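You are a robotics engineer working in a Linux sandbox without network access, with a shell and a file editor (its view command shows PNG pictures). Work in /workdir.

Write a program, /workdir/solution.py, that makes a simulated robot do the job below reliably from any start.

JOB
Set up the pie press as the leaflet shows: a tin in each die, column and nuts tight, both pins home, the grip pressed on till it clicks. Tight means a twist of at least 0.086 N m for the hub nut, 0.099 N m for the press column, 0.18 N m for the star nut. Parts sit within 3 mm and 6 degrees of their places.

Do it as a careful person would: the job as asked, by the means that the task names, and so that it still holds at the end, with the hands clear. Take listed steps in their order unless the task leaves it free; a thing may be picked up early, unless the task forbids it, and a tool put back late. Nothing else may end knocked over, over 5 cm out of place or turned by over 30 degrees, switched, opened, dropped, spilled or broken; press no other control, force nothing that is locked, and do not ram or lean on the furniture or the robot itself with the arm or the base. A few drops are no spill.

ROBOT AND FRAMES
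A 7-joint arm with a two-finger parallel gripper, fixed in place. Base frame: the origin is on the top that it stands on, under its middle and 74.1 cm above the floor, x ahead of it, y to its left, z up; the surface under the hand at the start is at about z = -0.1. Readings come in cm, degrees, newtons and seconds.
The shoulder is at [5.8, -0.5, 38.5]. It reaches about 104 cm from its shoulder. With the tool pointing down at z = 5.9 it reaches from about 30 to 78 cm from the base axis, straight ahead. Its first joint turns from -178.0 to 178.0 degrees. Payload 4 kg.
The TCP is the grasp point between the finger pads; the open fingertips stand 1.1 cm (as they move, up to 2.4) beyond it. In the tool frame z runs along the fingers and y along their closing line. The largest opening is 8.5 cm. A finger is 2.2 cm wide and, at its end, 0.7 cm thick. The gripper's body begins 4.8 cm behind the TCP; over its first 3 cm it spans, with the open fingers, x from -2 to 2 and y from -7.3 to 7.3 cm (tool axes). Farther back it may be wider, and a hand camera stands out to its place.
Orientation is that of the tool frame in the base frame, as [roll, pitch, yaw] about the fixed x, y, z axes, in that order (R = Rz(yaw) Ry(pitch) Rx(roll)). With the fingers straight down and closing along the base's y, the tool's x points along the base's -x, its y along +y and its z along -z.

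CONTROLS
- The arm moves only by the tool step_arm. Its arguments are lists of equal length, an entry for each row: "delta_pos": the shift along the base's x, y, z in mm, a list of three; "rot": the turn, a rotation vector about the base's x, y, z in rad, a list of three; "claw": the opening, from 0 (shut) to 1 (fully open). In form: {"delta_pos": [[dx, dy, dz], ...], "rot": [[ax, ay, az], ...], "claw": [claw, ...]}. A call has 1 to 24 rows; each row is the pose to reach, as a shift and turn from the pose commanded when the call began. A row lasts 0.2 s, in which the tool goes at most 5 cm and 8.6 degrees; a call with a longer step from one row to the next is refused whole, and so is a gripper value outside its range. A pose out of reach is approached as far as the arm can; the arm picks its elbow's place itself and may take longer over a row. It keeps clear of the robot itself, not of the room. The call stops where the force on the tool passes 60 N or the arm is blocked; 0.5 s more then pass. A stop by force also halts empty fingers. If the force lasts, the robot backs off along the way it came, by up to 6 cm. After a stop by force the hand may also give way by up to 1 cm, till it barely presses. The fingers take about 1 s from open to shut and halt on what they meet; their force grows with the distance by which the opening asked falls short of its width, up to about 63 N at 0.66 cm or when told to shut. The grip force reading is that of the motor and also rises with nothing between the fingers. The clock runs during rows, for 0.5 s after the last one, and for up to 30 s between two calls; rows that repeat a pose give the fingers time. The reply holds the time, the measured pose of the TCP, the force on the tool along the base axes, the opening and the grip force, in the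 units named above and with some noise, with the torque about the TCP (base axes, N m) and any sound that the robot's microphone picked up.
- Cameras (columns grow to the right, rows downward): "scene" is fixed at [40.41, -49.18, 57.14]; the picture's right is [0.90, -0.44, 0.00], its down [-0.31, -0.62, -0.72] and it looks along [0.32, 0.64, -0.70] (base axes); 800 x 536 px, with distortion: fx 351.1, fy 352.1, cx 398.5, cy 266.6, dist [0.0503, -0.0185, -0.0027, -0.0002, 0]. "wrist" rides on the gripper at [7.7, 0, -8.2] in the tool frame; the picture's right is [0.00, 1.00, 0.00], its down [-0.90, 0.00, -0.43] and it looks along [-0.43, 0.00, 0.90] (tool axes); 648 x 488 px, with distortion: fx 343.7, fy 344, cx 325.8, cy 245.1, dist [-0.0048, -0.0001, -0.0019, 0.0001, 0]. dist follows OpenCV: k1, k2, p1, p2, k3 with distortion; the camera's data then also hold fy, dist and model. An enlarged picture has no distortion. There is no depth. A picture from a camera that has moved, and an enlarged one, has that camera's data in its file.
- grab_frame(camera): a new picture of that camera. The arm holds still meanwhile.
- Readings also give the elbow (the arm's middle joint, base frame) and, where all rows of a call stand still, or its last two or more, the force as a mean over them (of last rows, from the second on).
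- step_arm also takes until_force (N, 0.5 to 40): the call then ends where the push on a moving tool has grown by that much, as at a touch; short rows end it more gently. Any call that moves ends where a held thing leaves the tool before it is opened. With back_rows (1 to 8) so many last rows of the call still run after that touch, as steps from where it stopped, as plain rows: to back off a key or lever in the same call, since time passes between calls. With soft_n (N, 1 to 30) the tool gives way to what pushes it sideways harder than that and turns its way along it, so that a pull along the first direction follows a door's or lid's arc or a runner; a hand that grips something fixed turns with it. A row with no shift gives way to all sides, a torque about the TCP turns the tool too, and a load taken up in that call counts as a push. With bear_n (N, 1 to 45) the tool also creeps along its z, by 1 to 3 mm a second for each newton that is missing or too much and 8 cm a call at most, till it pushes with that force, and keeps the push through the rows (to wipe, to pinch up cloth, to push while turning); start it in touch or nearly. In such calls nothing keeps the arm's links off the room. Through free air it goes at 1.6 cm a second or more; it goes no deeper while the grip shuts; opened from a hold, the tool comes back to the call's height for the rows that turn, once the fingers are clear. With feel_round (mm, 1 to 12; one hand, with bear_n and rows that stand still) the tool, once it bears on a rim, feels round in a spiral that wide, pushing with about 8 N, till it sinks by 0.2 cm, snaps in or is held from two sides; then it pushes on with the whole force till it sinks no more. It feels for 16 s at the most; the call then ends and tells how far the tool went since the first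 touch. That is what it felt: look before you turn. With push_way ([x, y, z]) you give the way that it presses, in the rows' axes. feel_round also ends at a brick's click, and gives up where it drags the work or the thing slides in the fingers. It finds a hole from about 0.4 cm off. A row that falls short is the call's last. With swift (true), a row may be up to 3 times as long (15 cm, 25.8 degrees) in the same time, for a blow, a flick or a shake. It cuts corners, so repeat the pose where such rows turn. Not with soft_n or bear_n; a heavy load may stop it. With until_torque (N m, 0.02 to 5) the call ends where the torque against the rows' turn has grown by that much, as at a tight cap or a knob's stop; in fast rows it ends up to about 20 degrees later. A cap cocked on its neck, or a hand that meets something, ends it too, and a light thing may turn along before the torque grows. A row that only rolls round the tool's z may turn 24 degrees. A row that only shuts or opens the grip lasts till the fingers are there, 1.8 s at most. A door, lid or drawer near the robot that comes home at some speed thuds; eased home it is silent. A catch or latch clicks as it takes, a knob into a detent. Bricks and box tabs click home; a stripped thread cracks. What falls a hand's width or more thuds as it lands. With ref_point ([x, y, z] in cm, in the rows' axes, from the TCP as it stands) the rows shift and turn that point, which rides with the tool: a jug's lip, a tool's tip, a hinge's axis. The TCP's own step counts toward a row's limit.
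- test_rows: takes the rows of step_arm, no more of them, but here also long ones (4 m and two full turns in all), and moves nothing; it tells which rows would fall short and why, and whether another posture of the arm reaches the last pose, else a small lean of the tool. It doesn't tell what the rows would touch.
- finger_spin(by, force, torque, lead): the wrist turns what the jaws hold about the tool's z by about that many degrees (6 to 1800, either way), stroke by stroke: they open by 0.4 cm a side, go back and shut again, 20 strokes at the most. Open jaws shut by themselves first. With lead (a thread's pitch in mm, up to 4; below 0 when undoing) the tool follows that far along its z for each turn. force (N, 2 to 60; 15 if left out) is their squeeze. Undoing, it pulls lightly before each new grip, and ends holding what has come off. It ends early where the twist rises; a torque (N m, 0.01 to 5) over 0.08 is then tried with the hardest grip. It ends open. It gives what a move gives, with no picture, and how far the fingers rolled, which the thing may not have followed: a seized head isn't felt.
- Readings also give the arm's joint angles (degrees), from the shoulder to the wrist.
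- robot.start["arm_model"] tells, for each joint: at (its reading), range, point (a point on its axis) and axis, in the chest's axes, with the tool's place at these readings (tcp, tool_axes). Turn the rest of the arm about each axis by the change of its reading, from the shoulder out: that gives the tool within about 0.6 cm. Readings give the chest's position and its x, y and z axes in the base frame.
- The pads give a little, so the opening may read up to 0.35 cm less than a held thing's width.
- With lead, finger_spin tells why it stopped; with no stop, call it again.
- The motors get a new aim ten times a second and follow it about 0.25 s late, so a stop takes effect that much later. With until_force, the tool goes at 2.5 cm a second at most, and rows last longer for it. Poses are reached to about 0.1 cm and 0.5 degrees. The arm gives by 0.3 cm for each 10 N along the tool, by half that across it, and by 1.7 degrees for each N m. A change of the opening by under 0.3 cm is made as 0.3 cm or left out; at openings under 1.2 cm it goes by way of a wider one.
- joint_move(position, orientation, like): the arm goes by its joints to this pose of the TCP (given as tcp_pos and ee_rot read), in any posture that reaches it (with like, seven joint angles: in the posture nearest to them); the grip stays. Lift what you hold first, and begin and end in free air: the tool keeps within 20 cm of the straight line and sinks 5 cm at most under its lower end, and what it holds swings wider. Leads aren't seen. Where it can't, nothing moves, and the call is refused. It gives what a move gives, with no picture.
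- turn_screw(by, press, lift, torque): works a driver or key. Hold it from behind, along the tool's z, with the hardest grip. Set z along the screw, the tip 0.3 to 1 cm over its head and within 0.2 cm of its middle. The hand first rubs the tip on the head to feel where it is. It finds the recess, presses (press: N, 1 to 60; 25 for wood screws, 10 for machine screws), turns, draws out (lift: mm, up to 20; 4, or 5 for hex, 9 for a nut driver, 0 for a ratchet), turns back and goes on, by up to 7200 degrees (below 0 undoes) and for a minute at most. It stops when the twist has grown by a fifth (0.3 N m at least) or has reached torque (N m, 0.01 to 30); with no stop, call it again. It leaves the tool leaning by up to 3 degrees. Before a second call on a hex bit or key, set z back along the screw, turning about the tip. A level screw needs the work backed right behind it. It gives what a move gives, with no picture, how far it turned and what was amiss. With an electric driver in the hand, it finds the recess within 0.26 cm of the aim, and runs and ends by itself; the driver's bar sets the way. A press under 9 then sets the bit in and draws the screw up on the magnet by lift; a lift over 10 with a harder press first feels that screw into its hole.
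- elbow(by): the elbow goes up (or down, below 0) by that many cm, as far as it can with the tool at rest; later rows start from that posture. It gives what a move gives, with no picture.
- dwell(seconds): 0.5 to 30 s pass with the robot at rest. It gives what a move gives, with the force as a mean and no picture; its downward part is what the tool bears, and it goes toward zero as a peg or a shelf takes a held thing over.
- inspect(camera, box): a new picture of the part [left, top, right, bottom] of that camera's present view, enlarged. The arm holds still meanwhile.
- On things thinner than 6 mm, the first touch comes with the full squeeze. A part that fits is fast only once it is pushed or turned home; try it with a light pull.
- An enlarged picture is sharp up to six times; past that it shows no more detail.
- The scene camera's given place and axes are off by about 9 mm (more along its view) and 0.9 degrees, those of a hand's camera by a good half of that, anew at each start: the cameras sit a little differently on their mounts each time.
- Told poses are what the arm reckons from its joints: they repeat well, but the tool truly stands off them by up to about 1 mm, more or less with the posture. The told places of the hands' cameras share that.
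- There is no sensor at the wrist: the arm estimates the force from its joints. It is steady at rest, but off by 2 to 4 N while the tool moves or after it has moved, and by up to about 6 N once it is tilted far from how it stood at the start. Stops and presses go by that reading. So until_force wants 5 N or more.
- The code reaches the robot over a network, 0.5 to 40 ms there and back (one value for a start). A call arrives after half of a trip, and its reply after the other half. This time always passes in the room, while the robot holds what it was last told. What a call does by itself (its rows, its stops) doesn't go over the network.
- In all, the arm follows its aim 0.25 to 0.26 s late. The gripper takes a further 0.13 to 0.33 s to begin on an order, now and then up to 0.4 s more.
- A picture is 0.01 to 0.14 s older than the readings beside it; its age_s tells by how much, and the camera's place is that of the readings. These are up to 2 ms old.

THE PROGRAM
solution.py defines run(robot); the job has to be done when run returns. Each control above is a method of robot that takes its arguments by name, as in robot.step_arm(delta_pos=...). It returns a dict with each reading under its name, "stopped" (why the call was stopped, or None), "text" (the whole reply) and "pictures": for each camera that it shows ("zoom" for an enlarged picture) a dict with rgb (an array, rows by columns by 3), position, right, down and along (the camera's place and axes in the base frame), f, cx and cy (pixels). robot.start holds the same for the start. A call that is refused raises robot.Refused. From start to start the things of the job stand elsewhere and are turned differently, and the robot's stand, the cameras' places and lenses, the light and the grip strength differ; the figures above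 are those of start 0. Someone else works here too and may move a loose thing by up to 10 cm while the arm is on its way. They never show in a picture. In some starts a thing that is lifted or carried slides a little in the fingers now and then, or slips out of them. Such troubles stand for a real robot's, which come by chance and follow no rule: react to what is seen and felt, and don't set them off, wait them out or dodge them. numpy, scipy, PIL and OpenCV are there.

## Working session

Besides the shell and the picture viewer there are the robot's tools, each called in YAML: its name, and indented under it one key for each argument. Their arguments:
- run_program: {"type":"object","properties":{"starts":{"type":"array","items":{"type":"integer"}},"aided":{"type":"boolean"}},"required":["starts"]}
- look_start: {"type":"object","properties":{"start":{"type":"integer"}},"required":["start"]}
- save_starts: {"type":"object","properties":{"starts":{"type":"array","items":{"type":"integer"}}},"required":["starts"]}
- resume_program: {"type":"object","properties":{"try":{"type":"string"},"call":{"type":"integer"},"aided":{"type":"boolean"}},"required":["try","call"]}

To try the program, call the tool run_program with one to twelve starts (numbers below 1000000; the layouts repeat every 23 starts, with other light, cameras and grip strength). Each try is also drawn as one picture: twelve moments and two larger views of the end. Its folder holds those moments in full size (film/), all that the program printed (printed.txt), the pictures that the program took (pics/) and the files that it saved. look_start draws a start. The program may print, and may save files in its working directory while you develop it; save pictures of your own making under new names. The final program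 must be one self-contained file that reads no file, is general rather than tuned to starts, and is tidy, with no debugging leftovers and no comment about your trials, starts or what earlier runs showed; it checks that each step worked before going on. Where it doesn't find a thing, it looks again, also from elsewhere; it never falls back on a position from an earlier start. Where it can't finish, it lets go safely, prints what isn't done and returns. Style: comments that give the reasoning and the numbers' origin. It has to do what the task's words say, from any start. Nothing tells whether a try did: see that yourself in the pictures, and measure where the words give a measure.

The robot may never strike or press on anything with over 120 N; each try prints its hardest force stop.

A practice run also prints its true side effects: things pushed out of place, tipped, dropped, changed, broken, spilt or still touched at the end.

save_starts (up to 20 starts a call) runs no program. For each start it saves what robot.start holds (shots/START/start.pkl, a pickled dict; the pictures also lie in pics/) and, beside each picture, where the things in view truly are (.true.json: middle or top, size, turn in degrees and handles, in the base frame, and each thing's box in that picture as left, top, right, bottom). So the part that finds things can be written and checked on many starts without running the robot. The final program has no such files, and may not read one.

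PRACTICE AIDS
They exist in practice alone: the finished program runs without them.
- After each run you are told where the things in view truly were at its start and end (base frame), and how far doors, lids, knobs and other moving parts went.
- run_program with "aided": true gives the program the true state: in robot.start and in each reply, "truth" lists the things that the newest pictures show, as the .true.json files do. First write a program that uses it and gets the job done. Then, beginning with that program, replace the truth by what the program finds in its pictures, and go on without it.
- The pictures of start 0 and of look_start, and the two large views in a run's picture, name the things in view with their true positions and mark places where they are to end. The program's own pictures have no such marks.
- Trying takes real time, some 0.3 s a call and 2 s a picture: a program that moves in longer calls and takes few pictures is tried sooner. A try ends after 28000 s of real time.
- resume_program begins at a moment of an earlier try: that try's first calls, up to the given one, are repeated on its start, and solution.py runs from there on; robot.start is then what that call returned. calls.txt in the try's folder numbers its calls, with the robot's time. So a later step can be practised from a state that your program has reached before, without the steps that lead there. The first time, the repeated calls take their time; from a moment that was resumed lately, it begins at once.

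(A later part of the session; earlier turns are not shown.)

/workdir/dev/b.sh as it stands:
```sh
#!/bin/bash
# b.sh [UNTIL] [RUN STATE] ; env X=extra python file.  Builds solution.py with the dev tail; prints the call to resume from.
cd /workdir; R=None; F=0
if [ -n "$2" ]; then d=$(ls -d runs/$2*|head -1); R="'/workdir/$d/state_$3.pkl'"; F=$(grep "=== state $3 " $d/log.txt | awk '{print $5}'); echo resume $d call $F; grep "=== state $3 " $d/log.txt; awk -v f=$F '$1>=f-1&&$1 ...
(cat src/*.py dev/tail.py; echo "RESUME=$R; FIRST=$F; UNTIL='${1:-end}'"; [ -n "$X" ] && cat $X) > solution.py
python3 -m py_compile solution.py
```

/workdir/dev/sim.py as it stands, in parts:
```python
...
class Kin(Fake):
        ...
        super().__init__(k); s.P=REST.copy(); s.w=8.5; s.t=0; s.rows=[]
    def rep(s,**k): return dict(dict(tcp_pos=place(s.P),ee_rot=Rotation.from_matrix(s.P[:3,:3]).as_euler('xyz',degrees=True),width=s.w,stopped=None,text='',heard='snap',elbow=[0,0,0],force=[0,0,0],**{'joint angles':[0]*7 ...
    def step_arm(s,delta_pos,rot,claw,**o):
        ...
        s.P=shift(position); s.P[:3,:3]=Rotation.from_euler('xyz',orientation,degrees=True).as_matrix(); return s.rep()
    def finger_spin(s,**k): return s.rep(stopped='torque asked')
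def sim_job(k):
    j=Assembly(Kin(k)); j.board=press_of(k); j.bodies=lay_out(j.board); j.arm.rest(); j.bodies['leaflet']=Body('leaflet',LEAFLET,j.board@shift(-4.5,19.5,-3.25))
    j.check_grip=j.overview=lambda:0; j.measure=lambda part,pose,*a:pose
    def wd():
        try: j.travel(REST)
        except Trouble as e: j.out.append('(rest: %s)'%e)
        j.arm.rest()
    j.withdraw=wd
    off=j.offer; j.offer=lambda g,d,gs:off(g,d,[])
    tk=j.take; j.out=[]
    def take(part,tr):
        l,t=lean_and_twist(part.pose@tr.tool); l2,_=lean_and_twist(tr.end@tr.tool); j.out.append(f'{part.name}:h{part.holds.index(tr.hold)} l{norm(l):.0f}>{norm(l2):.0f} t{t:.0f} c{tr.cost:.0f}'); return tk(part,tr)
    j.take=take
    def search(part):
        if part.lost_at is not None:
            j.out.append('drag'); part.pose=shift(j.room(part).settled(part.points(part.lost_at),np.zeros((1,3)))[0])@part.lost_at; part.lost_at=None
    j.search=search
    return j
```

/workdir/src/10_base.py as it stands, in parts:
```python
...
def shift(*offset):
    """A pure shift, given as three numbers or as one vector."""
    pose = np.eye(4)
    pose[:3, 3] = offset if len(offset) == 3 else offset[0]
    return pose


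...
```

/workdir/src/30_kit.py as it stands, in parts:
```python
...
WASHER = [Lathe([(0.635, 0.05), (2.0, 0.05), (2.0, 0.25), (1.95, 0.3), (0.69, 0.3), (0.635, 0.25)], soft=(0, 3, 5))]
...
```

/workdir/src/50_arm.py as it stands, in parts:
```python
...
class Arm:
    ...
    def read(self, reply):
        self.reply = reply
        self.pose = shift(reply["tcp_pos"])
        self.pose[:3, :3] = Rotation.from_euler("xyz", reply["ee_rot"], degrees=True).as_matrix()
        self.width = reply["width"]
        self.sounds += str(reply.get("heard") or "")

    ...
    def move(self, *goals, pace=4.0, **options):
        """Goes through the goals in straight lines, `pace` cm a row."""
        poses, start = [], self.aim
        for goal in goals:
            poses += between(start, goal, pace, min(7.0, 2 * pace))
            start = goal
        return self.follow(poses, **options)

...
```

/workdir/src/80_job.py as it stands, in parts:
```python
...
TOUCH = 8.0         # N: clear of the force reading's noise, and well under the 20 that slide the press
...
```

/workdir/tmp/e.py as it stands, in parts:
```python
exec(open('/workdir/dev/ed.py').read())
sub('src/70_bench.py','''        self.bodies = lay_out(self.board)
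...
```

```bash
cd /workdir && cat src/80_job.py
```

```text
# ---------------------------------------------------------------------------
# Handling a part.
# ---------------------------------------------------------------------------

TOUCH = 8.0         # N: clear of the force reading's noise, and well under the 20 that slide the press

# Sideways offsets to try when a part stops at a hole's mouth. The chamfers guide it in from
# about 0.1 cm off, so neighbouring tries lie about that far apart.
AROUND = [0 * X] * 2 + [apply(turn(angle * Z), radius * X) for radius, count in ((0.12, 6), (0.24, 10))
                        for angle in np.arange(count) * 360 / count]
ACROSS = [offset * X for offset in (0, -0.05, 0.05, 0, -0.1, 0.1, -0.05, 0.05, -0.15, 0.15, -0.1, 0.1, -0.2, 0.2)]


class Fitter(Bench):
    """Picks parts up, pushes them into their places and lets them go."""

    def pick(self, part, seat, above=0.0):
        """Lifts a part so that it can be left `above` its seat. If it lies badly for that, it is first
        set down another way, or what hems it in is moved. Returns the goal, turned to suit the hold."""
        part.seat, goal = seat, seat @ shift(above * Z)
        for other in self.loose_near(part, seat, 0.3):
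            if not self.move_aside(other):
                raise Trouble(f"the {other.name} is in the way and can't be taken")
        for _ in range(8):
            self.search(part)
            room = self.room(part)
            direct = room.transfer(part, part.pose, goal)
            if direct.hold:
                if self.take(part, direct):
                    self.lift()
                    return direct.end
            elif (stage := room.detour(part, goal)).hold:
                self.move_over(part, stage)
            elif not any(self.room(part, other).detour(part, goal).hold and self.move_aside(other)
                         for other in self.loose_near(part, part.pose, 6)[:3]):
                self.drag_out(part)
        raise Trouble(f"the {part.name} can't be taken as it lies")

    def move_aside(self, part):
        """Takes a part to the handiest free spot, and tells whether there is a way to do so."""
        self.search(part)
        room = self.room(part)
        transfers = [room.transfer(part, part.pose, spot) for spot in room.free_poses(part)]
        best = min(transfers, key=lambda transfer: transfer.cost, default=Transfer())
        if best.hold:
            self.move_over(part, best)
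        return bool(best.hold)

    def drag_out(self, part):
        """Where the fingers can't get round a part, their shut tips press on it and draw it toward the
        open. A round part rolls out from under them, so they start behind its top and go only 2.2 cm."""
        room, points = self.room(part), part.points()
        way, aside = 2.2 * room.way_out(part), (points - part.middle()) * (X + Y)
        merits = points[:, 2] - 0.15 * (aside * (aside + way)).sum(1)
        for top in points[best_apart(merits - merits.min(), points, 4, 0.8)]:
            # Leaning tips touch with their lower edge.
            tools = [tool_pose(top, yaw, lean) @ shift(-np.sign(lean), 0, -fingertip(0))
                     for yaw in range(0, 360, 15) for lean in (0, 5, -5, 20, -20, 35, -35, 50, -50)]
            costs = vec(*[room.cost(tool, [0]) + room.cost(shift(way) @ tool, [0]) for tool in tools])
            if costs.min() < np.inf:
                self.arm.open_to(0)
                self.travel(shift(2 * Z) @ tools[costs.argmin()])
                self.arm.slide(-2.6 * Z, pace=0.12, until_force=0.75 * TOUCH)
                self.arm.wipe(way, TOUCH)
                self.arm.slide(3 * Z, pace=0.5)
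                part.lost_at = shift(way) @ part.pose
                return
        raise Trouble(f"the fingers can't get at the {part.name}")

    def move_over(self, part, transfer):
        """Takes a part to a free spot."""
        if self.take(part, transfer):
            self.lift()
            self.bring(shift(3 * Z) @ transfer.end)
            self.push(shift(-0.1 * Z) @ transfer.end)
            self.release(transfer.end)

    def take(self, part, transfer):
        """Pinches a part. Returns False if a last look shows that it is no longer where it was."""
        arm, hold, tool, expected = self.arm, transfer.hold, transfer.tool, part.pose
        points = part.points(inv(tool))
        clear = fingertip(hold.width) - points[abs(points[:, 0]) < 1.5, 2].min()    # fingertips just off the part
        arm.open_to(hold.width + part.gap(hold))
        self.travel(expected @ tool @ shift(-(clear + 2) * Z))
        if shoulder_load(arm.pose, part.mass) > 0.95 and arm.reply["elbow"][2] > SHOULDER[2] + 5:
            arm.swing_elbow_out()
        if not self.sight(part) or abs(part.points() - part.points(expected)).max() > 1.0:
            return False
        if hold is not part.holds[0]:
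            part.pose = self.room(part).laid_flat(part, part.pose)
        arm.glide(part.pose @ tool @ shift(-(clear + 0.3) * Z))
        # A washer that lies flat is so thin that the fingertips have to go right down onto the top.
        arm.move(part.pose @ tool @ shift(0.3 * (hold.bite < 0.1 and part.shape is WASHER) * Z), pace=0.4, until_force=1.5 * TOUCH)
        self.hold = hold
        if place(inv(part.pose @ tool) @ arm.pose)[2] < -NEARLY:
            self.blocked.append(part.pose @ tool)
            part.lost_at = part.pose
            raise Trouble(f"the fingers met something on the way to the {part.name}")
        arm.open_to(hold.width - part.squeeze)
        grasp = inv(arm.pose) @ part.pose
        self.held, self.grasp = part, shift(-apply(grasp, hold.point)[1] * Y) @ grasp
        self.check_grip()
        return True

    def lift(self):
        """Raises the held part off its peg, or draws it out of its hole. At full stretch the arm may
        lack the strength; then it draws the part toward itself as it rises."""
        part, height = self.held, self.arm.pose[2, 3]
        self.arm.slide(3.2 * (part.seat[:3, 2] if part.is_entered() else Z), pace=0.5, until_force=3 * TOUCH)
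        self.check_grip()
        if self.arm.pose[2, 3] < height + 2 and shoulder_load(self.arm.pose, part.mass) > 0.95:
            self.arm.slide(6 * unit((SHOULDER - place(self.arm.pose)) * (X + Y)), pace=0.5, until_force=2 * TOUCH)
        self.look_in_hand()

    def bring(self, pose):
        """Carries the held part to a pose, and sees how it is held there."""
        self.travel(pose @ inv(self.grasp))
        self.look_in_hand()

    def short_of(self, goal):
        return apply(inv(goal), place(self.arm.pose @ self.grasp))[2]

    def push(self, goal, force=TOUCH):
        """Moves the held part to a pose, or as far as it goes with a force. A stop takes a quarter
        of a second, so the rows are as short as one call allows, down to 1.5 mm."""
        tool = goal @ inv(self.grasp)
        self.arm.move(tool, pace=max(0.15, norm(place(tool) - place(self.arm.aim)) / 23), until_force=force)
        self.check_grip()

    def try_insert(self, goal, depth, beyond, nearly=NEARLY):
        """Pushes the held part `depth` along the goal's -z, aiming `beyond` the goal so that it
        seats. Tells whether it went in; if not, it is drawn back."""
        self.arm.glide(goal @ shift((depth + 0.25) * Z) @ inv(self.grasp), pace=1.5)
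        self.check_grip()
        self.push(goal @ shift(-beyond * Z))
        self.look_in_hand()
        if self.short_of(goal) < nearly:
            return True
        self.arm.slide(max(0.3, depth + 0.25 - self.short_of(goal)) * goal[:3, 2], pace=1.0)
        self.check_grip()
        return False

    def insert(self, goal, depth, beyond=0.3, offsets=AROUND, nearly=NEARLY):
        """Tries the goal and then places a little to its side. Returns the one where the part went in."""
        for offset in offsets:
            if self.try_insert(goal @ shift(offset), depth, beyond, nearly):
                return goal @ shift(offset)
        raise Trouble(f"the {self.held.name} does not go in")

    def release(self, pose):
        """Leaves the held part, which should come to rest at the pose."""
        self.held.pose, self.held = pose, None
        self.back_off()

    def back_off(self):
        """Opens the fingers and draws them back far enough to see what they were round."""
        self.arm.open_to(max(self.arm.width, self.hold.width + GAP))
        self.arm.glide(self.arm.aim @ shift(-(self.hold.bite + 4.5) * Z), pace=1.5)
        self.hold = None

    def let_go(self):
        """Frees the hand after trouble. A held part goes back to where it was taken from, or as far
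        toward there as the hand gets, and is lowered till it touches."""
        if self.held:
            with suppress(Trouble):
                self.travel(shift(3 * Z) @ self.held.pose @ inv(self.grasp))
        if self.held:
            height = (self.arm.pose @ self.grasp)[2, 3] - self.held.pose[2, 3]
            self.arm.slide(-(height + 0.1) * Z, pace=0.2, until_force=TOUCH)
            self.release(self.arm.pose @ self.grasp)
        if self.hold:
            self.back_off()


# ---------------------------------------------------------------------------
# The leaflet's steps. Seats are given in the press frame; their heights are
# the sums of the sizes of the parts beneath.
# ---------------------------------------------------------------------------

ON_STUD = shift(COLUMN_Y * Y)
ON_TANG = shift(-5.2 * Y) @ Z_TO_FRONT      # the grip in the lever's frame
IN_HEAD = shift(PIVOT + (1.09 - 3.2) * X) @ Z_TO_X      # the pivot pin, with its knob at the head's cheek
THREAD = 0.68       # how far above its seat a screwed part rests on the thread's start
# Dies are taken from near to far. The farthest needs a flat hand, so it gets the side toward the robot.
STATIONS = [shift(DIE_RING * way) for way in (Y, -X, -Y, X)]
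# Light parts that a falling one could knock out of their seats, each with the part that locks it in.
LOCKS = {"tin 1": "punch", "tin 2": None, "tin 3": None, "tin 4": None, "punch": "head", "lever": "pivot pin"}


class Assembly(Fitter):

    def steps(self):
        """Each part in the leaflet's order, with what fits it. The twists asked are about twice the
        job's, since the wrist's torque is only an estimate; the leads are those of M10 and M8."""
        yield "column", partial(self.screw_on, seat=ON_STUD, stud=1.42, lead=1.5, torque=0.2, guides=["plate"])
        # With a drop, the fingers can't go all the way: the column's top, the plate or the die is in their way.
        yield "sleeve", partial(self.put, seat=ON_STUD @ shift(0.8 * Z), depth=13.8, guides=["column"], drop=1.9)
        yield "washer", partial(self.put, seat=np.eye(4), depth=5.06, guides=["spindle"], drop=0.85)
        yield "turntable", partial(self.put, seat=shift(0.3 * Z), depth=4.76, guides=["plate", "sleeve", "column"])
        yield "hub nut", partial(self.screw_on, seat=shift(3.87 * Z), stud=1.2, lead=1.25, torque=0.18,
                                 guides=["spindle", "turntable"])
        yield "index pin", self.fit_index_pin
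        for k, station in enumerate(STATIONS, 1):
            yield f"die {k}", partial(self.put, seat=station @ shift(0.43 * Z), depth=0.87, guides=["turntable"])
        for k, station in enumerate(STATIONS, 1):
            yield f"tin {k}", partial(self.put, seat=station @ shift(1.65 * Z), depth=1.5, drop=0.65)
        yield "punch", partial(self.put, seat=STATIONS[0] @ shift(1.76 * Z), depth=2.1, drop=0.02)
        yield "head", partial(self.put, seat=ON_STUD @ shift(7.0 * Z), depth=7.6)
        yield "lever", self.fit_lever
        yield "star nut", partial(self.screw_on, seat=ON_STUD @ shift(13.4 * Z), stud=1.2, lead=1.25, torque=0.32,
                                  guides=["column"])
        yield "pivot pin", self.fit_pivot_pin
        yield "grip", self.fit_grip

    def missing(self):
        return [name for name, _ in self.steps() if name not in self.fixed_to_press]

    def assemble(self):
        """Fits the first part that is missing, till none is. After trouble it frees the hand, sees
        how things lie and tries again."""
        fits, setbacks = dict(self.steps()), Counter()
        while self.missing():
            part = self.bodies[self.missing()[0]]
            try:
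                if setbacks[part]:
                    self.take_stock(part)
                else:
                    self.withdraw()
                    self.before, self.blocked = self.overview(), []
                fits[part.name](part)
                self.fixed_to_press.append(part.name)
                if not self.missing():
                    self.review(["tin 2", "tin 3", "tin 4", "grip"])
            except Trouble as trouble:
                setbacks[part] += 1
                if setbacks[part] > 6:
                    raise
                print(f"Setback at the {part.name}: {trouble}.")
                self.let_go()

    def take_stock(self, part):
        """Finds a part that was lost, and looks at those that it may have knocked."""
        hints = self.changed_spots()
        self.search(part, hints)
        for other in self.parts:
            apart = min(norm((spot - other.middle())[:2]) for spot in (part.middle(), *hints))
            if other is not part and apart < other.radius + 3:
                if other.name not in self.fixed_to_press:
                    self.visit(other)
                elif other.name in LOCKS and LOCKS[other.name] not in self.fixed_to_press:
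                    self.review([other.name])

    def review(self, names):
        """Checks that fitted parts are still in their places."""
        for name in names:
            self.fixed_to_press.remove(name)
            if not self.visit(self.bodies[name]):
                raise Trouble(f"the {name} is out of its place")
            self.fixed_to_press.append(name)

    def offer(self, goal, depth, guides):
        """Brings the held part to 2.5 cm before its hole. The arm's error changes with its posture,
        so the guides, the bodies round the hole, are measured from there. Returns the goal corrected."""
        self.bring(goal @ shift((depth + 2.5) * Z))
        if not guides:
            return goal
        mouth = apply(goal, depth * Z)
        view = self.eye.look_at([mouth], 12 if "plate" in guides else max(3.0, self.held.box.high[0] + 0.5))
        terms = [(view, body.shape, self.screens(body, mouth), lambda x, body=body: (view.pose, shift(x) @ body.pose))
                 for body in map(self.bodies.get, guides)]
        return shift(fit_edges(terms, np.zeros(3), (0.1, 0.1, 0.03), (0.12, 0.08, 0.04, 0.02))) @ goal

    def confirm(self, part, likely=SEATED):
        """Checks in a picture that a part sits at the pose where it was left. Returns the pose seen."""
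        left_at = part.pose
        if not self.sight(part, likely):
            raise Trouble(f"the {part.name} does not show in its place")
        if not part.sits_at(left_at):
            part.lost_at = part.pose
            raise Trouble(f"the {part.name} sits askew")
        seen = part.pose
        part.centre_on(part.seat)
        return seen

    def put(self, part, seat, depth, guides=(), drop=0.0):
        """Lowers a part over or into others; with a `drop`, it is let go that far above its seat."""
        if part.sits_at(self.press @ seat):     # it has slipped out of the fingers right into its place
            part.centre_on(self.press @ seat)
            return
        goal = self.offer(self.pick(part, self.press @ seat, drop), depth - drop, guides)
        self.insert(goal, depth - drop, beyond=0.0 if drop else 0.3)
        self.release(goal @ shift(-drop * Z))
        self.confirm(part)

    def screw_on(self, part, seat, stud, lead, torque, guides):
        """Sets a part on a stud of that length and turns it till it is tight."""
        seat = self.press @ seat
        if not any(part.sits_at(seat @ shift(height * Z)) for height in np.linspace(0, THREAD, 5)):
            goal = self.offer(self.pick(part, seat @ shift(THREAD * Z)), stud - THREAD, guides)
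            self.insert(goal, stud - THREAD)
            # The fingers turn about the tool's z; a part off that axis would wrench at the stud.
            if norm(place(self.grasp)[:2]) > 0.2 or norm(swing(-Z, self.grasp[:3, 2])) > 2.5:
                self.release(goal)
        if not self.held and not self.take(part, self.room(part).from_above(part)):
            raise Trouble(f"the {part.name} is not on its stud")
        for _ in range(5):      # a call gives two to three turns, and the threads are six long
            stopped = self.arm.call("finger_spin", by=1800, lead=lead, torque=torque)["stopped"]
            if stopped:
                break
        part.seat = seat
        self.release(seat)
        self.confirm(part, SEATED._replace(turns=grid((0, 0, part.repeat / 2), 3), spread=SEATED.spread[:5] + (30,)))
        if "torque asked" not in (stopped or ""):
            raise Trouble(f"the {part.name} did not come tight ({stopped})")

    def fit_index_pin(self, pin):
        """The pin goes through the turntable into the plate. If the turntable has turned, the pin
        is first put into it alone and draws it round."""
        goal = self.pick(pin, self.press @ shift(BUSH - 1.1 * Z))
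        turntable = self.bodies["turntable"]
        self.bring(goal @ shift(4.9 * Z))
        turned = Leeway((0.03, 0.03, 0, 0, 0, 20), (0, 0, 0), 0.2, grid((0, 0, 45), 2))
        found = self.measure(turntable, turntable.pose, turntable.pose, turned, ASKEW)
        if found is None:
            raise Trouble("the turntable does not show in its place")
        offset = min((apply(found @ turn(90 * k * Z), BUSH) - place(goal) for k in range(4)), key=norm) * (X + Y)
        if norm(offset) > 0.12:
            self.insert(shift(offset) @ goal @ shift(1.5 * Z), 0.9, beyond=0.0)
            self.push(goal @ shift(1.5 * Z))
            self.arm.slide(2 * Z, pace=1.0)
        turntable.pose = self.press @ shift(0.3 * Z)
        goal = self.offer(goal, 2.4, ["turntable"])
        self.insert(goal, 2.4)
        self.release(goal)
        self.confirm(pin)

    def sight_head(self):
        """Even under a tight star nut the head can swivel about the column, with all that it carries."""
        head = self.bodies["head"]
        swivelled = Leeway((0.08, 0.08, 0.03, 0.2, 0, 4), (0.1, 0.1, 0), 0.1, grid((0, 0, 9), 1.5))
        # It can't leave the column, and its dark sides show poorly, so a weaker match will do.
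        found = self.measure(head, head.pose, head.pose, swivelled, to_beat=0.33)
        if found is None:
            raise Trouble("the head does not show in its place")
        change = found @ inv(head.pose)
        for name in {"punch", "head", "lever", "pivot pin", "grip"}.intersection(self.fixed_to_press):
            self.bodies[name].pose = change @ self.bodies[name].pose

    def look_at_head(self):
        """Measures the head from above and in front, much as the hand stands for lever and grip."""
        self.arm.open_to(5.0)
        self.travel(self.eye.viewpoint(apply(self.bodies["head"].pose, PIVOT - 3.5 * Y), 20,
                                       heading(self.press[:3, 1]), 0))
        self.sight_head()

    def square_head(self):
        """Each degree of swivel takes the punch 1.1 mm off its tin's middle. A pinch of the punch's
        guide, which is 2.8 cm wide, centres it again."""
        head, yaw = self.bodies["head"], heading(self.press[:3, 1])
        for allowed in (0.8, 1.1, 1.4, 1.7):
            self.look_at_head()
            swivel = wrap(heading(head.pose[:3, 1]) - yaw)
            if abs(swivel) < allowed:
                return
            tool = tool_pose(apply(head.pose @ turn(-swivel * Z), (0, -6.4, 1.5 + fingertip(2.8))), yaw)
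            self.travel(shift(5.5 * Z) @ tool)
            self.arm.move(tool, pace=0.4, until_force=TOUCH)
            if norm(place(self.arm.pose) - place(tool)) < NEARLY:
                self.arm.open_to(2.6)
                self.arm.open_to(5.0)
            self.arm.glide(shift(5.5 * Z) @ tool, pace=1.5)
        raise Trouble("the head does not stay over the tin")

    def fit_lever(self, lever):
        """The slot is hardly wider than the lever. The lever goes in 0.3 cm clear of the slot's back,
        so that only the sideways fit matters, and is then slid back till the cross holes meet."""
        self.look_at_head()
        goal = self.pick(lever, self.bodies["head"].pose @ shift(PIVOT - 0.05 * Z))
        ahead = self.offer(goal @ shift(-0.3 * Y), 1.65, [])
        self.push(self.insert(ahead, 1.65, beyond=-0.1, offsets=ACROSS, nearly=0.7) @ shift(0, 0.3, 0.05))
        self.release(goal)
        lever.pose = self.confirm(lever)
        if abs(apply(inv(goal), place(lever.pose))[1]) > 0.15:      # what the pin's point can still draw in
            raise Trouble("the lever's hole is not in line with the head's")

    def fit_pivot_pin(self, pin):
        """The pin's friction swivels the head away from it. That jams a pin which lags the head and
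        frees one which leads, so the pin is offered 1.5 degrees ahead of the head as it then stands."""
        head = self.bodies["head"]
        in_head = inv(head.pose) @ self.pick(pin, head.pose @ IN_HEAD)
        for offset in [0 * X] + AROUND[:8]:
            self.bring(head.pose @ in_head @ shift(5.7 * Z))
            self.sight_head()
            pin.seat = head.pose @ turn_about(PIVOT, -1.5 * Z) @ in_head
            if self.try_insert(pin.seat @ shift(offset), 3.2, beyond=0.2):
                self.release(pin.seat)
                self.sight_head()
                pin.pose = pin.seat = head.pose @ in_head
                self.confirm(pin, SEATED._replace(spread=(0.08, 0.08, 0.05, 2, 2, 2)))
                return
        self.fixed_to_press.remove("lever")     # it may have shifted in its slot, so it is seated anew
        raise Trouble("the pivot pin does not go in")

    def sight_lever(self):
        lever = self.bodies["lever"]
        side_play = Leeway((0.15, 0.05, 0.02, 0, 0, 3), (0.3, 0, 0), 0.1, grid((0, 0, 4.5), 1.5))
        found = self.measure(lever, lever.pose, lever.pose, side_play)
        if found is None:
            raise Trouble("the lever does not show in its place")
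        lever.pose = found

    def has_clicked(self):
        return "click" in self.arm.sounds or "snap" in self.arm.sounds

    def fit_grip(self, grip):
        """The lever has side play, so its tang is measured first. The grip is pushed harder only
        once it is on the tang, and is let go only after the click."""
        lever = self.bodies["lever"]
        if not (self.has_clicked() and norm(grip.middle() - grip.middle(lever.pose @ ON_TANG)) < 1):
            self.square_head()
            self.sight_lever()
            goal = self.offer(self.pick(grip, level(lever.pose) @ ON_TANG), 2.4, ["lever"])
            self.arm.sounds = ""
            self.click_home(self.insert(goal @ shift(1.2 * Z), 1.2, beyond=0.0) @ shift(-1.2 * Z))
        self.square_head()
        self.sight_lever()
        grip.pose = level(lever.pose) @ turn(2 * X) @ ON_TANG       # its weight sinks the lever onto the punch
        if not self.sight(grip, SEATED._replace(spread=(0.15, 0.15, 0.1, 1, 1, 2))):
            raise Trouble("the grip does not show on the lever")

    def click_home(self, goal):
        for force in (12, 18, 26, 34, 40):
            # The arm gives by 0.15 cm for each 10 N, so the aim has to lie that much deeper.
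            self.push(goal @ shift(-(0.1 + 0.015 * force) * Z), force)
            if self.has_clicked():
                self.release(goal)
                return
            self.look_in_hand()
        self.arm.slide(4 * goal[:3, 2], pace=0.5)
        raise Trouble("the grip did not click")


def run(robot):
    job = Assembly(robot)
    try:
        job.survey()
        job.assemble()
        print("The pie press is set up.")
    except (Trouble, robot.Refused) as trouble:
        print(f"Stopped: {trouble}. Not fitted: {', '.join(job.missing()) or 'nothing'}.")
        with suppress(Trouble, robot.Refused):
            job.let_go()
    with suppress(Trouble, robot.Refused):
        job.arm.rest()
```

```bash
cd /workdir && cat dev/tail.py dev/drop.py; cat dev/p2.py; cat tmp/a8.py; cat dev/lib.py
```

```text
# ======================= development tail (not part of the final program) =======================
import copy,pickle,time,functools,os,traceback
np.set_printoptions(precision=2,suppress=True,linewidth=250)
log=functools.partial(print,file=open('log.txt','w',buffering=1))
J=[None]; NP=[0]; T0=time.time(); DEPTH=[0]
def six(P): return np.r_[place(P),turn_between(np.eye(4),P)]
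def name_of(shape): return next((k.lower() for k,v in globals().items() if v is shape and k.isupper()),'?')
def dump(view,tag,items,extra={}):
    NP[0]+=1; im=np.uint8(view.image)
    for (sh,P,oth),col in zip(items,[(255,0,255),(0,255,0),(0,255,255)]*9):
        p,n,w=view.outline(sh,P,oth,8)
        for q in view.pixels(apply(inv(view.pose)@P,p)): cv2.circle(im,(int(q[0]*8),int(q[1]*8)),9,col,-1,cv2.LINE_AA,3)
    v=copy.copy(view); v.image=cv2.imencode('.jpg',np.uint8(v.image),[cv2.IMWRITE_JPEG_QUALITY,97,cv2.IMWRITE_JPEG_SAMPLING_FACTOR,cv2.IMWRITE_JPEG_SAMPLING_FACTOR_444])[1]; v.smooth=v.maps=None; v.hand=(J[0].arm.width,v.hand[1])
    tag=f'{NP[0]:03d}_{tag.replace(" ","")}'
    pickle.dump((v.__dict__,[P for _,P,_ in items],dict(state(),truth=J[0].arm.robot.truth,**extra)),open(f'v{tag}.pkl','wb')); cv2.imwrite(f'o{tag}.jpg',im[...,::-1],[cv2.IMWRITE_JPEG_QUALITY,80])
    return NP[0]
def state():
    j=J[0]
    return dict(board=j.board,mount=j.eye.mount,on_tool=j.eye.on_tool,poses={n:b.pose for n,b in j.bodies.items()},fixed=list(j.fixed_to_press),held=j.held and j.held.name,grasp=j.grasp,tool=j.arm.pose,plate_seen=j.plate_seen,marks={n:(b.lost_at,b.seat) for n,b in j.bodies.items() if isinstance(b,Part)})
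def truth(part,pose):
    j=J[0]; c=part.middle(pose); key=part.name.rstrip(' 1234')
    t=[t for t in j.arm.robot.truth if t['name'].endswith(key)]
    if not t: return ''
    t=min(t,key=lambda t:norm(t['centre']-c)); return f"T{(t['centre']-c)@j.board[:3,:3]} tilt {t['tilt']} yaw {t['yaw']}"
SKIP=('t','force','width','grasp_force','mean force','torque','text','truth','pictures','tcp_pos','ee_rot','elbow','chest position','chest axes','joint angles',"joints allow a turn about the tool's z of",'arm_model','stops so far','hardest press of base, trunk or arm so far')
class Spy:
    def __init__(s,robot):
        s.r=robot; s.start=robot.start; s.Refused=robot.Refused; s.last={}; s.n=FIRST; s.truth=[]; s.note(robot.start,'start',{})
    def note(s,r,name,k):
        odd={k:(v[:130] if isinstance(v,str) else v) for k,v in r.items() if v is not None and k not in SKIP and not k.startswith('stopped in') and 'times; it has' not in k}
        if 'until_force' in k and 'changed' in str(r['stopped']): odd.pop('stopped')
        if odd or name in('joint_move','elbow'): log('  !call',s.n,name,odd,r.get('joint angles'),r.get('elbow'))
        if r.get('pictures'): s.truth=r.get('truth',[])
        j=J[0]
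        for t in r.get('truth',[]) if r.get('pictures') else []:
            old=s.last.setdefault(t['name'],[]); c=vec(*t['centre'])
            if j and j.bodies and old and min(norm(c-o) for o in old)>.4 and min(norm(c-(b.middle(j.arm.pose@j.grasp) if b is j.held else b.middle())) for b in j.bodies.values() if t['name'].endswith(b.name.rstrip(' 1234')) or b.name=='plate')>.4:
                log('  !moved',s.n,t['name'],apply(inv(j.board),c),t['tilt'],t['yaw'])
            old.append(c)
    def __getattr__(s,name):
        def f(**k):
            try: r=getattr(s.r,name)(**k)
            except s.Refused as e: log('NOTE refused',name,e); raise
            s.n+=1; s.note(r,name,k); return r
        return f
def wrap_method(cls,name):
    def deco(g):
        f=getattr(cls,name); setattr(cls,name,lambda s,*a,**k:g(lambda:f(s,*a,**k),s,*a,**k))
    return deco
LOC=[]; _locate=locate
def locate(view,shape,pose,others,frame,leeway):
    P,q=_locate(view,shape,pose,others,frame,leeway); LOC.append((view,shape,P,others,q,six(inv(frame)@P@inv(pose)@frame))); del LOC[:-12]; return P,q
@wrap_method(Bench,'measure')
def _(f,s,part,pose,frame,likely,*a,**k):
    del LOC[:]; P=f(); tag='h' if part is s.held else 's'
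    n=dump(LOC[0][0],tag+part.name,[l[1:4] for l in LOC]+[(part.shape,pose,LOC[0][3])]*(P is None))
    wide=P is None or P is not LOC[0][2]
    log(f' {tag}{n}',part.name,[round(l[4],2) for l in LOC],LOC[0][5],*(['WIDE' if P is not None else 'NONE',next((l for l in LOC if l[2] is P),LOC[-1])[5]] if wide else []),truth(part,pose if P is None else P)); return P
@wrap_method(Bench,'survey')
def _(f,s):
    f(); log('survey',[round(l[4],2) for l in LOC],six(s.board),six(s.eye.mount))
def rel(s,part,P): return f"{apply(inv(s.board),part.middle(P))} ax{P[:3,2]@s.board[:3,:3]}"
@wrap_method(Bench,'changed_spots')
def _(f,s):
    h=f(); v=VIEW[0]; n=dump(v,'scene',[([Loop(1.5,np.eye(4))],shift(p),[]) for p in h]); pickle.dump((np.uint8(s.before.image),np.uint8(v.image)),open(f'pair{n}.pkl','wb'))
    log(f' HINTS{n}',*[f'{apply(inv(s.board),p).round()}{c:.2f}' for p,c in zip(h,v.change_at(h,s.before) if len(h) else [])]); return h
@wrap_method(Arm,'unwind_above')
def _(f,s,pose,sw):
    log('NOTE unwind',sw,np.int32(s.reply['joint angles'])); return f()
@wrap_method(Arm,'wipe')
def _(f,s,way,force):
    a=s.pose; f0=s.reply['force']; f(); log(' wipe',way@J[0].board[:3,:3],'lean',round(norm(lean_and_twist(a)[0])),'went',(place(s.pose)-place(a))@J[0].board[:3,:3],f0,s.reply['force'])
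@wrap_method(Bench,'visit')
def _(f,s,part):
    log(' visit',part.name); return f()
@wrap_method(Bench,'search')
def _(f,s,part,*a):
    if part.lost_at is None: return
    log('SEARCH',part.name,'call',s.arm.robot.n,'lost',rel(s,part,part.lost_at)); f(); log(' FOUND',part.name,rel(s,part,part.pose),truth(part,part.pose))
REF=[]
@wrap_method(Bench,'refine')
def _(f,s,part,views,*a):
    P,q=f(); REF.append((views[-1],P,q)); return P,q
@wrap_method(Bench,'candidates')
def _(f,s,part,view,spot,**k):
    del REF[:]; t=time.process_time(); g=f(); n=dump(view,'g'+part.name,[(part.shape,P,[]) for P in g[:2]],dict(spot=spot,**k))
    log(f'  g{n}',apply(inv(s.board),spot),np.sort([r[2] for r in REF])[::-1][:4],*([rel(s,part,g[0]),truth(part,g[0])] if g else []),'cpu',round(time.process_time()-t)); return g
@wrap_method(Bench,'cross_check')
def _(f,s,part,*a):
    del REF[:]; P=f(); v,Q,q=REF[-1]; log(f"  x{dump(v,'x'+part.name,[(part.shape,Q,[])])}",round(q,2),truth(part,Q),'' if P is None or norm(turn_between(P,Q))<1e-6 else 'snapped'); return P
@wrap_method(Bench,'withdraw')
def _(f,s):
    old=s.plate_seen; f(); l=LOC[-1]
    if old is not None: log(' plate',round(l[4],2),six(inv(old)@l[2])[[0,1,5]],'' if old is s.plate_seen else f"NOTE shifted {dump(l[0],'plate',[l[1:4]])}")
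    name=s.fixed_to_press[-1]; save(name if name not in SAVED else f'c{s.arm.robot.n+1}'); SAVED.add(name)
    if name==UNTIL: raise Enough()
SAVED=set()
@wrap_method(Fitter,'take')
def _(f,s,part,tr):
    l,t=lean_and_twist(part.pose@tr.tool); log('take',part.name,'hold',part.holds.index(tr.hold),'lean',round(norm(l)),'twist',round(t),'cost',round(float(tr.cost),1),'load',round(shoulder_load(part.pose@tr.tool,part.mass),2),'call',s.arm.robot.n); return f()
@wrap_method(Fitter,'drag_out')
def _(f,s,part):
    log('NOTE drag',part.name,rel(s,part,part.pose),'call',s.arm.robot.n); return f()
@wrap_method(Assembly,'sight_head')
def _(f,s):
    f(); log('  head at',six(inv(s.press)@s.bodies['head'].pose),'board yaw',round(heading(s.press[:3,0]),1))
@wrap_method(Fitter,'move_over')
def _(f,s,part,tr):
    log('NOTE move over',part.name,rel(s,part,part.pose),'->',rel(s,part,tr.end)); return f()
@wrap_method(Fitter,'lift')
def _(f,s):
    r=s.arm.reply; log(' gripped',r['width'],r['grasp_force'],r['force'],np.int32(r['joint angles'])); f()
@wrap_method(Fitter,'push')
def _(f,s,goal,*a):
    f0=vec(*s.arm.reply['force']); out=f(); r=s.arm.reply; log(' push',*a,apply(inv(goal),place(s.arm.pose@s.grasp)),'STOP' if r['stopped'] else '','dF',(r['force']-f0)@goal[:3,:3],r['width'],r['grasp_force'],'call',s.arm.robot.n); return out
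VIEW=[None]
@wrap_method(Eye,'picture')
def _(f,s,*a):
    VIEW[0]=f(); return VIEW[0]
@wrap_method(Assembly,'offer')
def _(f,s,goal,depth,guides):
    g=f(); d=g@inv(goal); n=dump(VIEW[0],'f'+s.held.name,[(b.shape,d@b.pose,s.screens(b,place(g))) for b in map(s.bodies.get,guides)]) if guides else ''
    log(f' offer{n}',apply(inv(goal),place(g)),np.int32(s.arm.reply['joint angles'])); return g
@wrap_method(Fitter,'let_go')
def _(f,s):
    log('LET GO call',s.arm.robot.n); return f()
class Enough(Exception): pass
def save(tag):
    j=J[0]; j.arm.follow([j.arm.aim]); tag=tag.replace(' ','')
    log('=== state',tag,'call',j.arm.robot.n,'t',j.arm.reply['t'],'real',round(time.time()-T0))
    pickle.dump((state(),{c:dict(p,rgb=p['rgb'].shape) for c,p in j.arm.robot.start['pictures'].items()}),open(f'state_{tag}.pkl','wb'))
def restore(j,st):
    j.board,j.eye.mount,j.eye.on_tool,j.fixed_to_press=st['board'],st['mount'],st['on_tool'],list(st['fixed']); j.bodies=lay_out(j.board)
    for n,p in st['poses'].items():
        if n in j.bodies: j.bodies[n].pose=p
    if 'leaflet' in st['poses']: j.bodies['leaflet']=Body('leaflet',LEAFLET,st['poses']['leaflet'])
    j.plate_seen=st.get('plate_seen')
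    for n,m in st.get('marks',{}).items(): j.bodies[n].lost_at,j.bodies[n].seat=m
_print=print
def print(*a): _print(*a); log('PRINT',*a)
_run=run; _init=Bench.__init__
def __init(s,robot): _init(s,robot); J[0]=s
Bench.__init__=__init
def run(robot):
    robot=Spy(robot)
    if RESUME:
        st,pics=pickle.load(open(RESUME,'rb')); robot.start['pictures']={c:dict(p,rgb=np.zeros(p['rgb'],np.uint8)) for c,p in pics.items()}
        Bench.survey=lambda s:(restore(s,st),globals().get('prepare',lambda j:0)(s))
    else:
        sv=Bench.survey; Bench.survey=lambda s:(sv(s),save('survey'),globals().get('prepare',lambda j:0)(s))
    try: _run(robot)
    except Enough: pass
    except Exception: log(traceback.format_exc()); _print('CRASH',traceback.format_exc()[-150:])
    log('END real',round(time.time()-T0))
# practice only: opens the fingers early in the first carry of chosen parts, to exercise the recovery
FIRSTS=globals().get('FIRSTS',[0,0,0,6,14,14]); BUDGET=globals().get('BUDGET',5400)
def prepare(j):
    rng=np.random.default_rng(int(abs(j.board[0,3])*1e4)); names=[n for n,_ in j.steps()]; first=rng.choice(FIRSTS)
    todo={n for n in names[first:] if n[:3] not in('die','tin') or rng.uniform()<.4}; log('DROPS',first,sorted(todo))
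    bring=j.bring; spy=j.arm.robot; armed=[0]
    def b(pose):
        if j.held.name in todo: todo.remove(j.held.name); armed[0]=1
        return bring(pose)
    j.bring=b; step=spy.__getattr__('step_arm')
    def step_arm(delta_pos,rot,claw,**o):
        if time.time()-T0>BUDGET: raise Enough()
        if not armed[0]: return step(delta_pos=delta_pos,rot=rot,claw=claw,**o)
        armed[0]=0; k=int(min(rng.triangular(0,3,13),max(0,len(claw)-6))); n=min(len(claw),k+4); log('NOTE injected drop',j.held.name,'row',k)
        step(delta_pos=delta_pos[:n],rot=rot[:n],claw=claw[:k]+[min(1,(j.hold.width+.6)/8.5)]*(n-k))
        r=step(delta_pos=[[0,0,0]],rot=[[0,0,0]],claw=claw[:1]); r['stopped']='the held thing left the tool'; return r
    spy.step_arm=step_arm
exec(open('/workdir/dev/sim.py').read())
for k in map(int,sys.argv[1:]):
    j=sim_job(k); t=time.time()
    try:
        j.assemble()
    except Trouble as e: j.out.append('FAIL '+str(e))
    print(k,round(time.time()-t),'t',round(j.arm.robot.t),'margin',round(min(map(reach_margin,j.arm.robot.rows)),1),', '.join(o for o in j.out if 'h0 l0' not in o),flush=True)
exec(open('/workdir/dev/sim.py').read())
for s,name in ((138,'washer'),(144,'washer'),(140,'lever'),(143,'lever'),(145,'tin 3')):
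    v,_,o=load_view(sorted(glob.glob(f'/workdir/runs/030*{s}/v*scene*'))[-1][14:]); j=sim_job(1); j.board,j.bodies,j.fixed_to_press=o.board,o.bodies,o.fixed_to_press; p=j.bodies[name]
    p.pose=j.room(p).laid_flat(p,p.pose); p.lost_at=None; print(s,name,j.room(p).way_out(p)@j.board[:3,:3],end=' ')
    try: dict(j.steps())[name](p)
    except Trouble as e: j.out.append('FAIL '+str(e))
    print(j.out)
import glob,pickle,json,sys,os,time
os.chdir('/workdir/tmp')
exec(''.join(open(f).read() for f in sorted(glob.glob('/workdir/src/*.py'))))
np.set_printoptions(precision=2,suppress=True,linewidth=200)
def six(P): return np.r_[place(P),turn_between(np.eye(4),P)]
def press_of(k):
    t=json.load(open(f'/workdir/shots/{k}/pics/000_scene.true.json'))['things']
    g={x['name']:vec(*x['centre']) for x in t}
    a,b=g['turntable'],g['press punch']; yaw=heading(b-a)-heading(vec(71.5,-1.5))
    return shift(b[0],b[1],b[2]-4.8-BOARD)@turn(yaw*Z)@shift(-39,-4,0)
class Fake:
    def __init__(s,k=1): s.start=pickle.load(open(f'/workdir/shots/{k}/start.pkl','rb'))
def job_of(k):
    j=Assembly(Fake(k)); j.board=press_of(k); j.bodies=lay_out(j.board); j.bodies['leaflet']=Body('leaflet',LEAFLET,j.board@shift(-4.5,19.5,-3.25)); return j
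def load_view(pattern):
    d,poses,st=pickle.load(open(sorted(glob.glob('/workdir/runs/'+pattern))[0],'rb'))
    v=View.__new__(View); v.__dict__=d; v.image=np.float32(cv2.imdecode(v.image,1)); v.smooth=cv2.GaussianBlur(v.image,(0,0),1.0); v.maps={}
    j=Assembly(Fake()); j.arm.width=v.hand[0]; j.arm.pose=j.arm.aim=st['tool']; v.hand=(hand_shape(v.hand[0]),v.hand[1])
    j.board,j.eye.mount,j.eye.on_tool,j.fixed_to_press=st['board'],st['mount'],st['on_tool'],list(st['fixed']); j.bodies=lay_out(j.board)
    for n,p in st['poses'].items():
        if n in j.bodies: j.bodies[n].pose=p
    if 'leaflet' in st['poses']: j.bodies['leaflet']=Body('leaflet',LEAFLET,st['poses']['leaflet'])
    for n,m in st.get('marks',{}).items(): j.bodies[n].lost_at,j.bodies[n].seat=m
    j.st=st; j.held=j.bodies.get(st['held']); j.grasp=st['grasp']; j.eye.look_at=lambda *a:v
    return v,poses,j
def overlay(v,items):
    im=np.uint8(v.image)
    for (sh,P,oth),col in zip(items,[(255,0,255),(0,255,0),(0,255,255)]*9):
        p,n,w=v.outline(sh,P,oth,5)
        for q in v.pixels(apply(inv(v.pose)@P,p)): cv2.circle(im,(int(q[0]*8),int(q[1]*8)),7,col,-1,cv2.LINE_AA,3)
    return im[...,::-1]
def pic_view(d,k=0):
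    """k-th zoom picture of a run, with the surveyed mount; returns view and board"""
    f=sorted(glob.glob(d+'/pics/*zoom.json'))[k]; c=json.load(open(f)); st=pickle.load(open(d+'/state_survey.pkl','rb'))[0]
    c['rgb']=cv2.imread(f[:-4]+'png')[...,::-1]
    return View(c,st['mount'],(hand_shape(8.5),camera_pose(c)@inv(st['on_tool']))),st['board']
```

```bash
cd /workdir && python3 - <<'E'
s=open('dev/sim.py').read()
s=s.replace("j.measure=lambda part,pose,*a:pose","j.measure=lambda part,pose,*a,**k:pose").replace("elbow=[0,0,0]","elbow=[25,0,72]").replace("def search(part):","def search(part,*a):")
s=s.replace("    def finger_spin(","    def elbow(s,by): return s.rep()\n    def finger_spin(")
open('dev/sim.py','w').write(s)
E
(python3 dev/p2.py 1 2 5 > tmp/p2.out 2>&1 &) ; timeout 550 python3 tmp/a8.py; cat tmp/p2.out
```

```text
138 washer [-0.34  0.94  0.  ] ['washer:h1 l0>0 t-22 c6']
144 washer [-0.63  0.78  0.  ] ['washer:h1 l0>0 t-55 c6']
140 lever [0.77 0.64 0.  ] ['drag', 'lever:h4 l0>0 t44 c10']
143 lever [0.58 0.82 0.  ] ['drag', 'lever:h10 l15>75 t42 c20', 'lever:h1 l60>30 t16 c11']
145 tin 3 [-0.99 -0.13  0.  ] ['drag', 'tin 3:h0 l69>0 t-15 c14']
1 30 t 599 margin 1.5 turntable:h0 l55>55 t-2 c13, die 1:h0 l10>10 t106 c3, die 2:h0 l20>20 t3 c5, die 3:h0 l35>35 t-3 c11, die 4:h0 l55>55 t-0 c17, star nut:h0 l5>5 t40 c2
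2 29 t 594 margin 1.7 turntable:h0 l55>55 t-3 c14, die 1:h0 l10>10 t125 c3, die 2:h0 l25>25 t3 c6, die 3:h0 l40>40 t-4 c13, die 4:h0 l60>60 t-1 c19
```

```bash
cd /workdir && cat dev/ed.py && python3 - <<'E'
exec(open('dev/ed.py').read())
s=open('src/80_job.py').read()
old="""        arm.move(part.pose @ tool @ shift(0.3 * (hold.bite < 0.1 and part.shape is WASHER) * Z), pace=0.4, until_force=1.5 * TOUCH)
"""
new="""        beyond = 0.3 if part.shape is WASHER and hold.bite < 0.1 else 0.0
        arm.move(part.pose @ tool @ shift(beyond * Z), pace=0.4, until_force=1.5 * TOUCH)
"""
assert old in s
open('src/80_job.py','w').write(s.replace(old,new))
E
awk 'length>120{print FILENAME": "FNR": "length}' src/*.py; X=dev/drop.py dev/b.sh; cp -r src old/src_031; cat dev/ev.py dev/l.sh
```

```text
def sub(path,*pairs):
    path='/workdir/'+path; s=open(path).read()
    for old,new in zip(pairs[::2],pairs[1::2]):
        assert s.count(old)==1,(s.count(old),old); s=s.replace(old,new)
    open(path,'w').write(s)
def cut(path,a,b,new):
    path='/workdir/'+path; s=open(path).read(); i=s.index(a); k=s.index(b,i) if b else len(s); open(path,'w').write(s[:i]+new+s[k:])
src/50_arm.py: 168: 121
src/65_room.py: 177: 121
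src/70_bench.py: 261: 121
# events in the logs of a batch:  ev.py RUN [stop-pattern]
import sys,glob,re
for d in sorted(glob.glob(f'/workdir/runs/{sys.argv[1]}*')):
    try: L=[re.sub(' +',' ',l.rstrip()).replace('[ ','[') for l in open(d+'/log.txt')]
    except OSError: continue
    print('##',d.split('/')[-1],L[-1][:60]); pushes=0; part=''
    for l in L:
        if len(sys.argv)>2 and sys.argv[2] in l: break
        if l.startswith('take'): pushes=0; part=l
        if l.startswith(' push'): pushes+=1
        if l.startswith('===') and pushes>(2 if 'lever' in l or 'grip' in l else 1): print(' pushes',pushes,l[10:])
        show=any(k in l for k in('PRINT','SEARCH','FOUND','!moved','NONE','Error','NOTE')) or ('!call' in l and not any(k in l for k in('joint_move {}','elbow {}',"spin {'fingers",'torque asked',"'snap'}")))
        m=re.search(r'WIDE \[(.*?)\]',l)
        if m:
            v=[abs(float(x)) for x in m[1].split()]; show|=max(v[:3])>.22 or max(v[3:5])>2.5
        m=re.search(r'^ [hs]\d.* T\[(.*?)\]',l)
        if m: show|=max(abs(float(x)) for x in m[1].split())>.2
        if show: print(l.replace("'stopped': 'stopped in ","").replace('; the commanded pose is now the measured one','').replace('out of reach, approached as far as the arm can','OOR').replace(' (1 is at the shoulder)','')[:190])
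#!/bin/bash
# l.sh RUN START FROM-PATTERN N [width]: compact log excerpt
d=$(ls -d /workdir/runs/$1*start$2); sed -n "/$3/,\$p" $d/log.txt | grep -v 'joint_move {}\|=== state\|^ plate 0.[0-9]* \[[^]]*\] $\|LET GO\|HINTS' | sed 's/  */ /g; s/\[ /[/g; s/\([ []-\?\)0\./\1./g' | cut -c1-${5:-150} | head -$4
```

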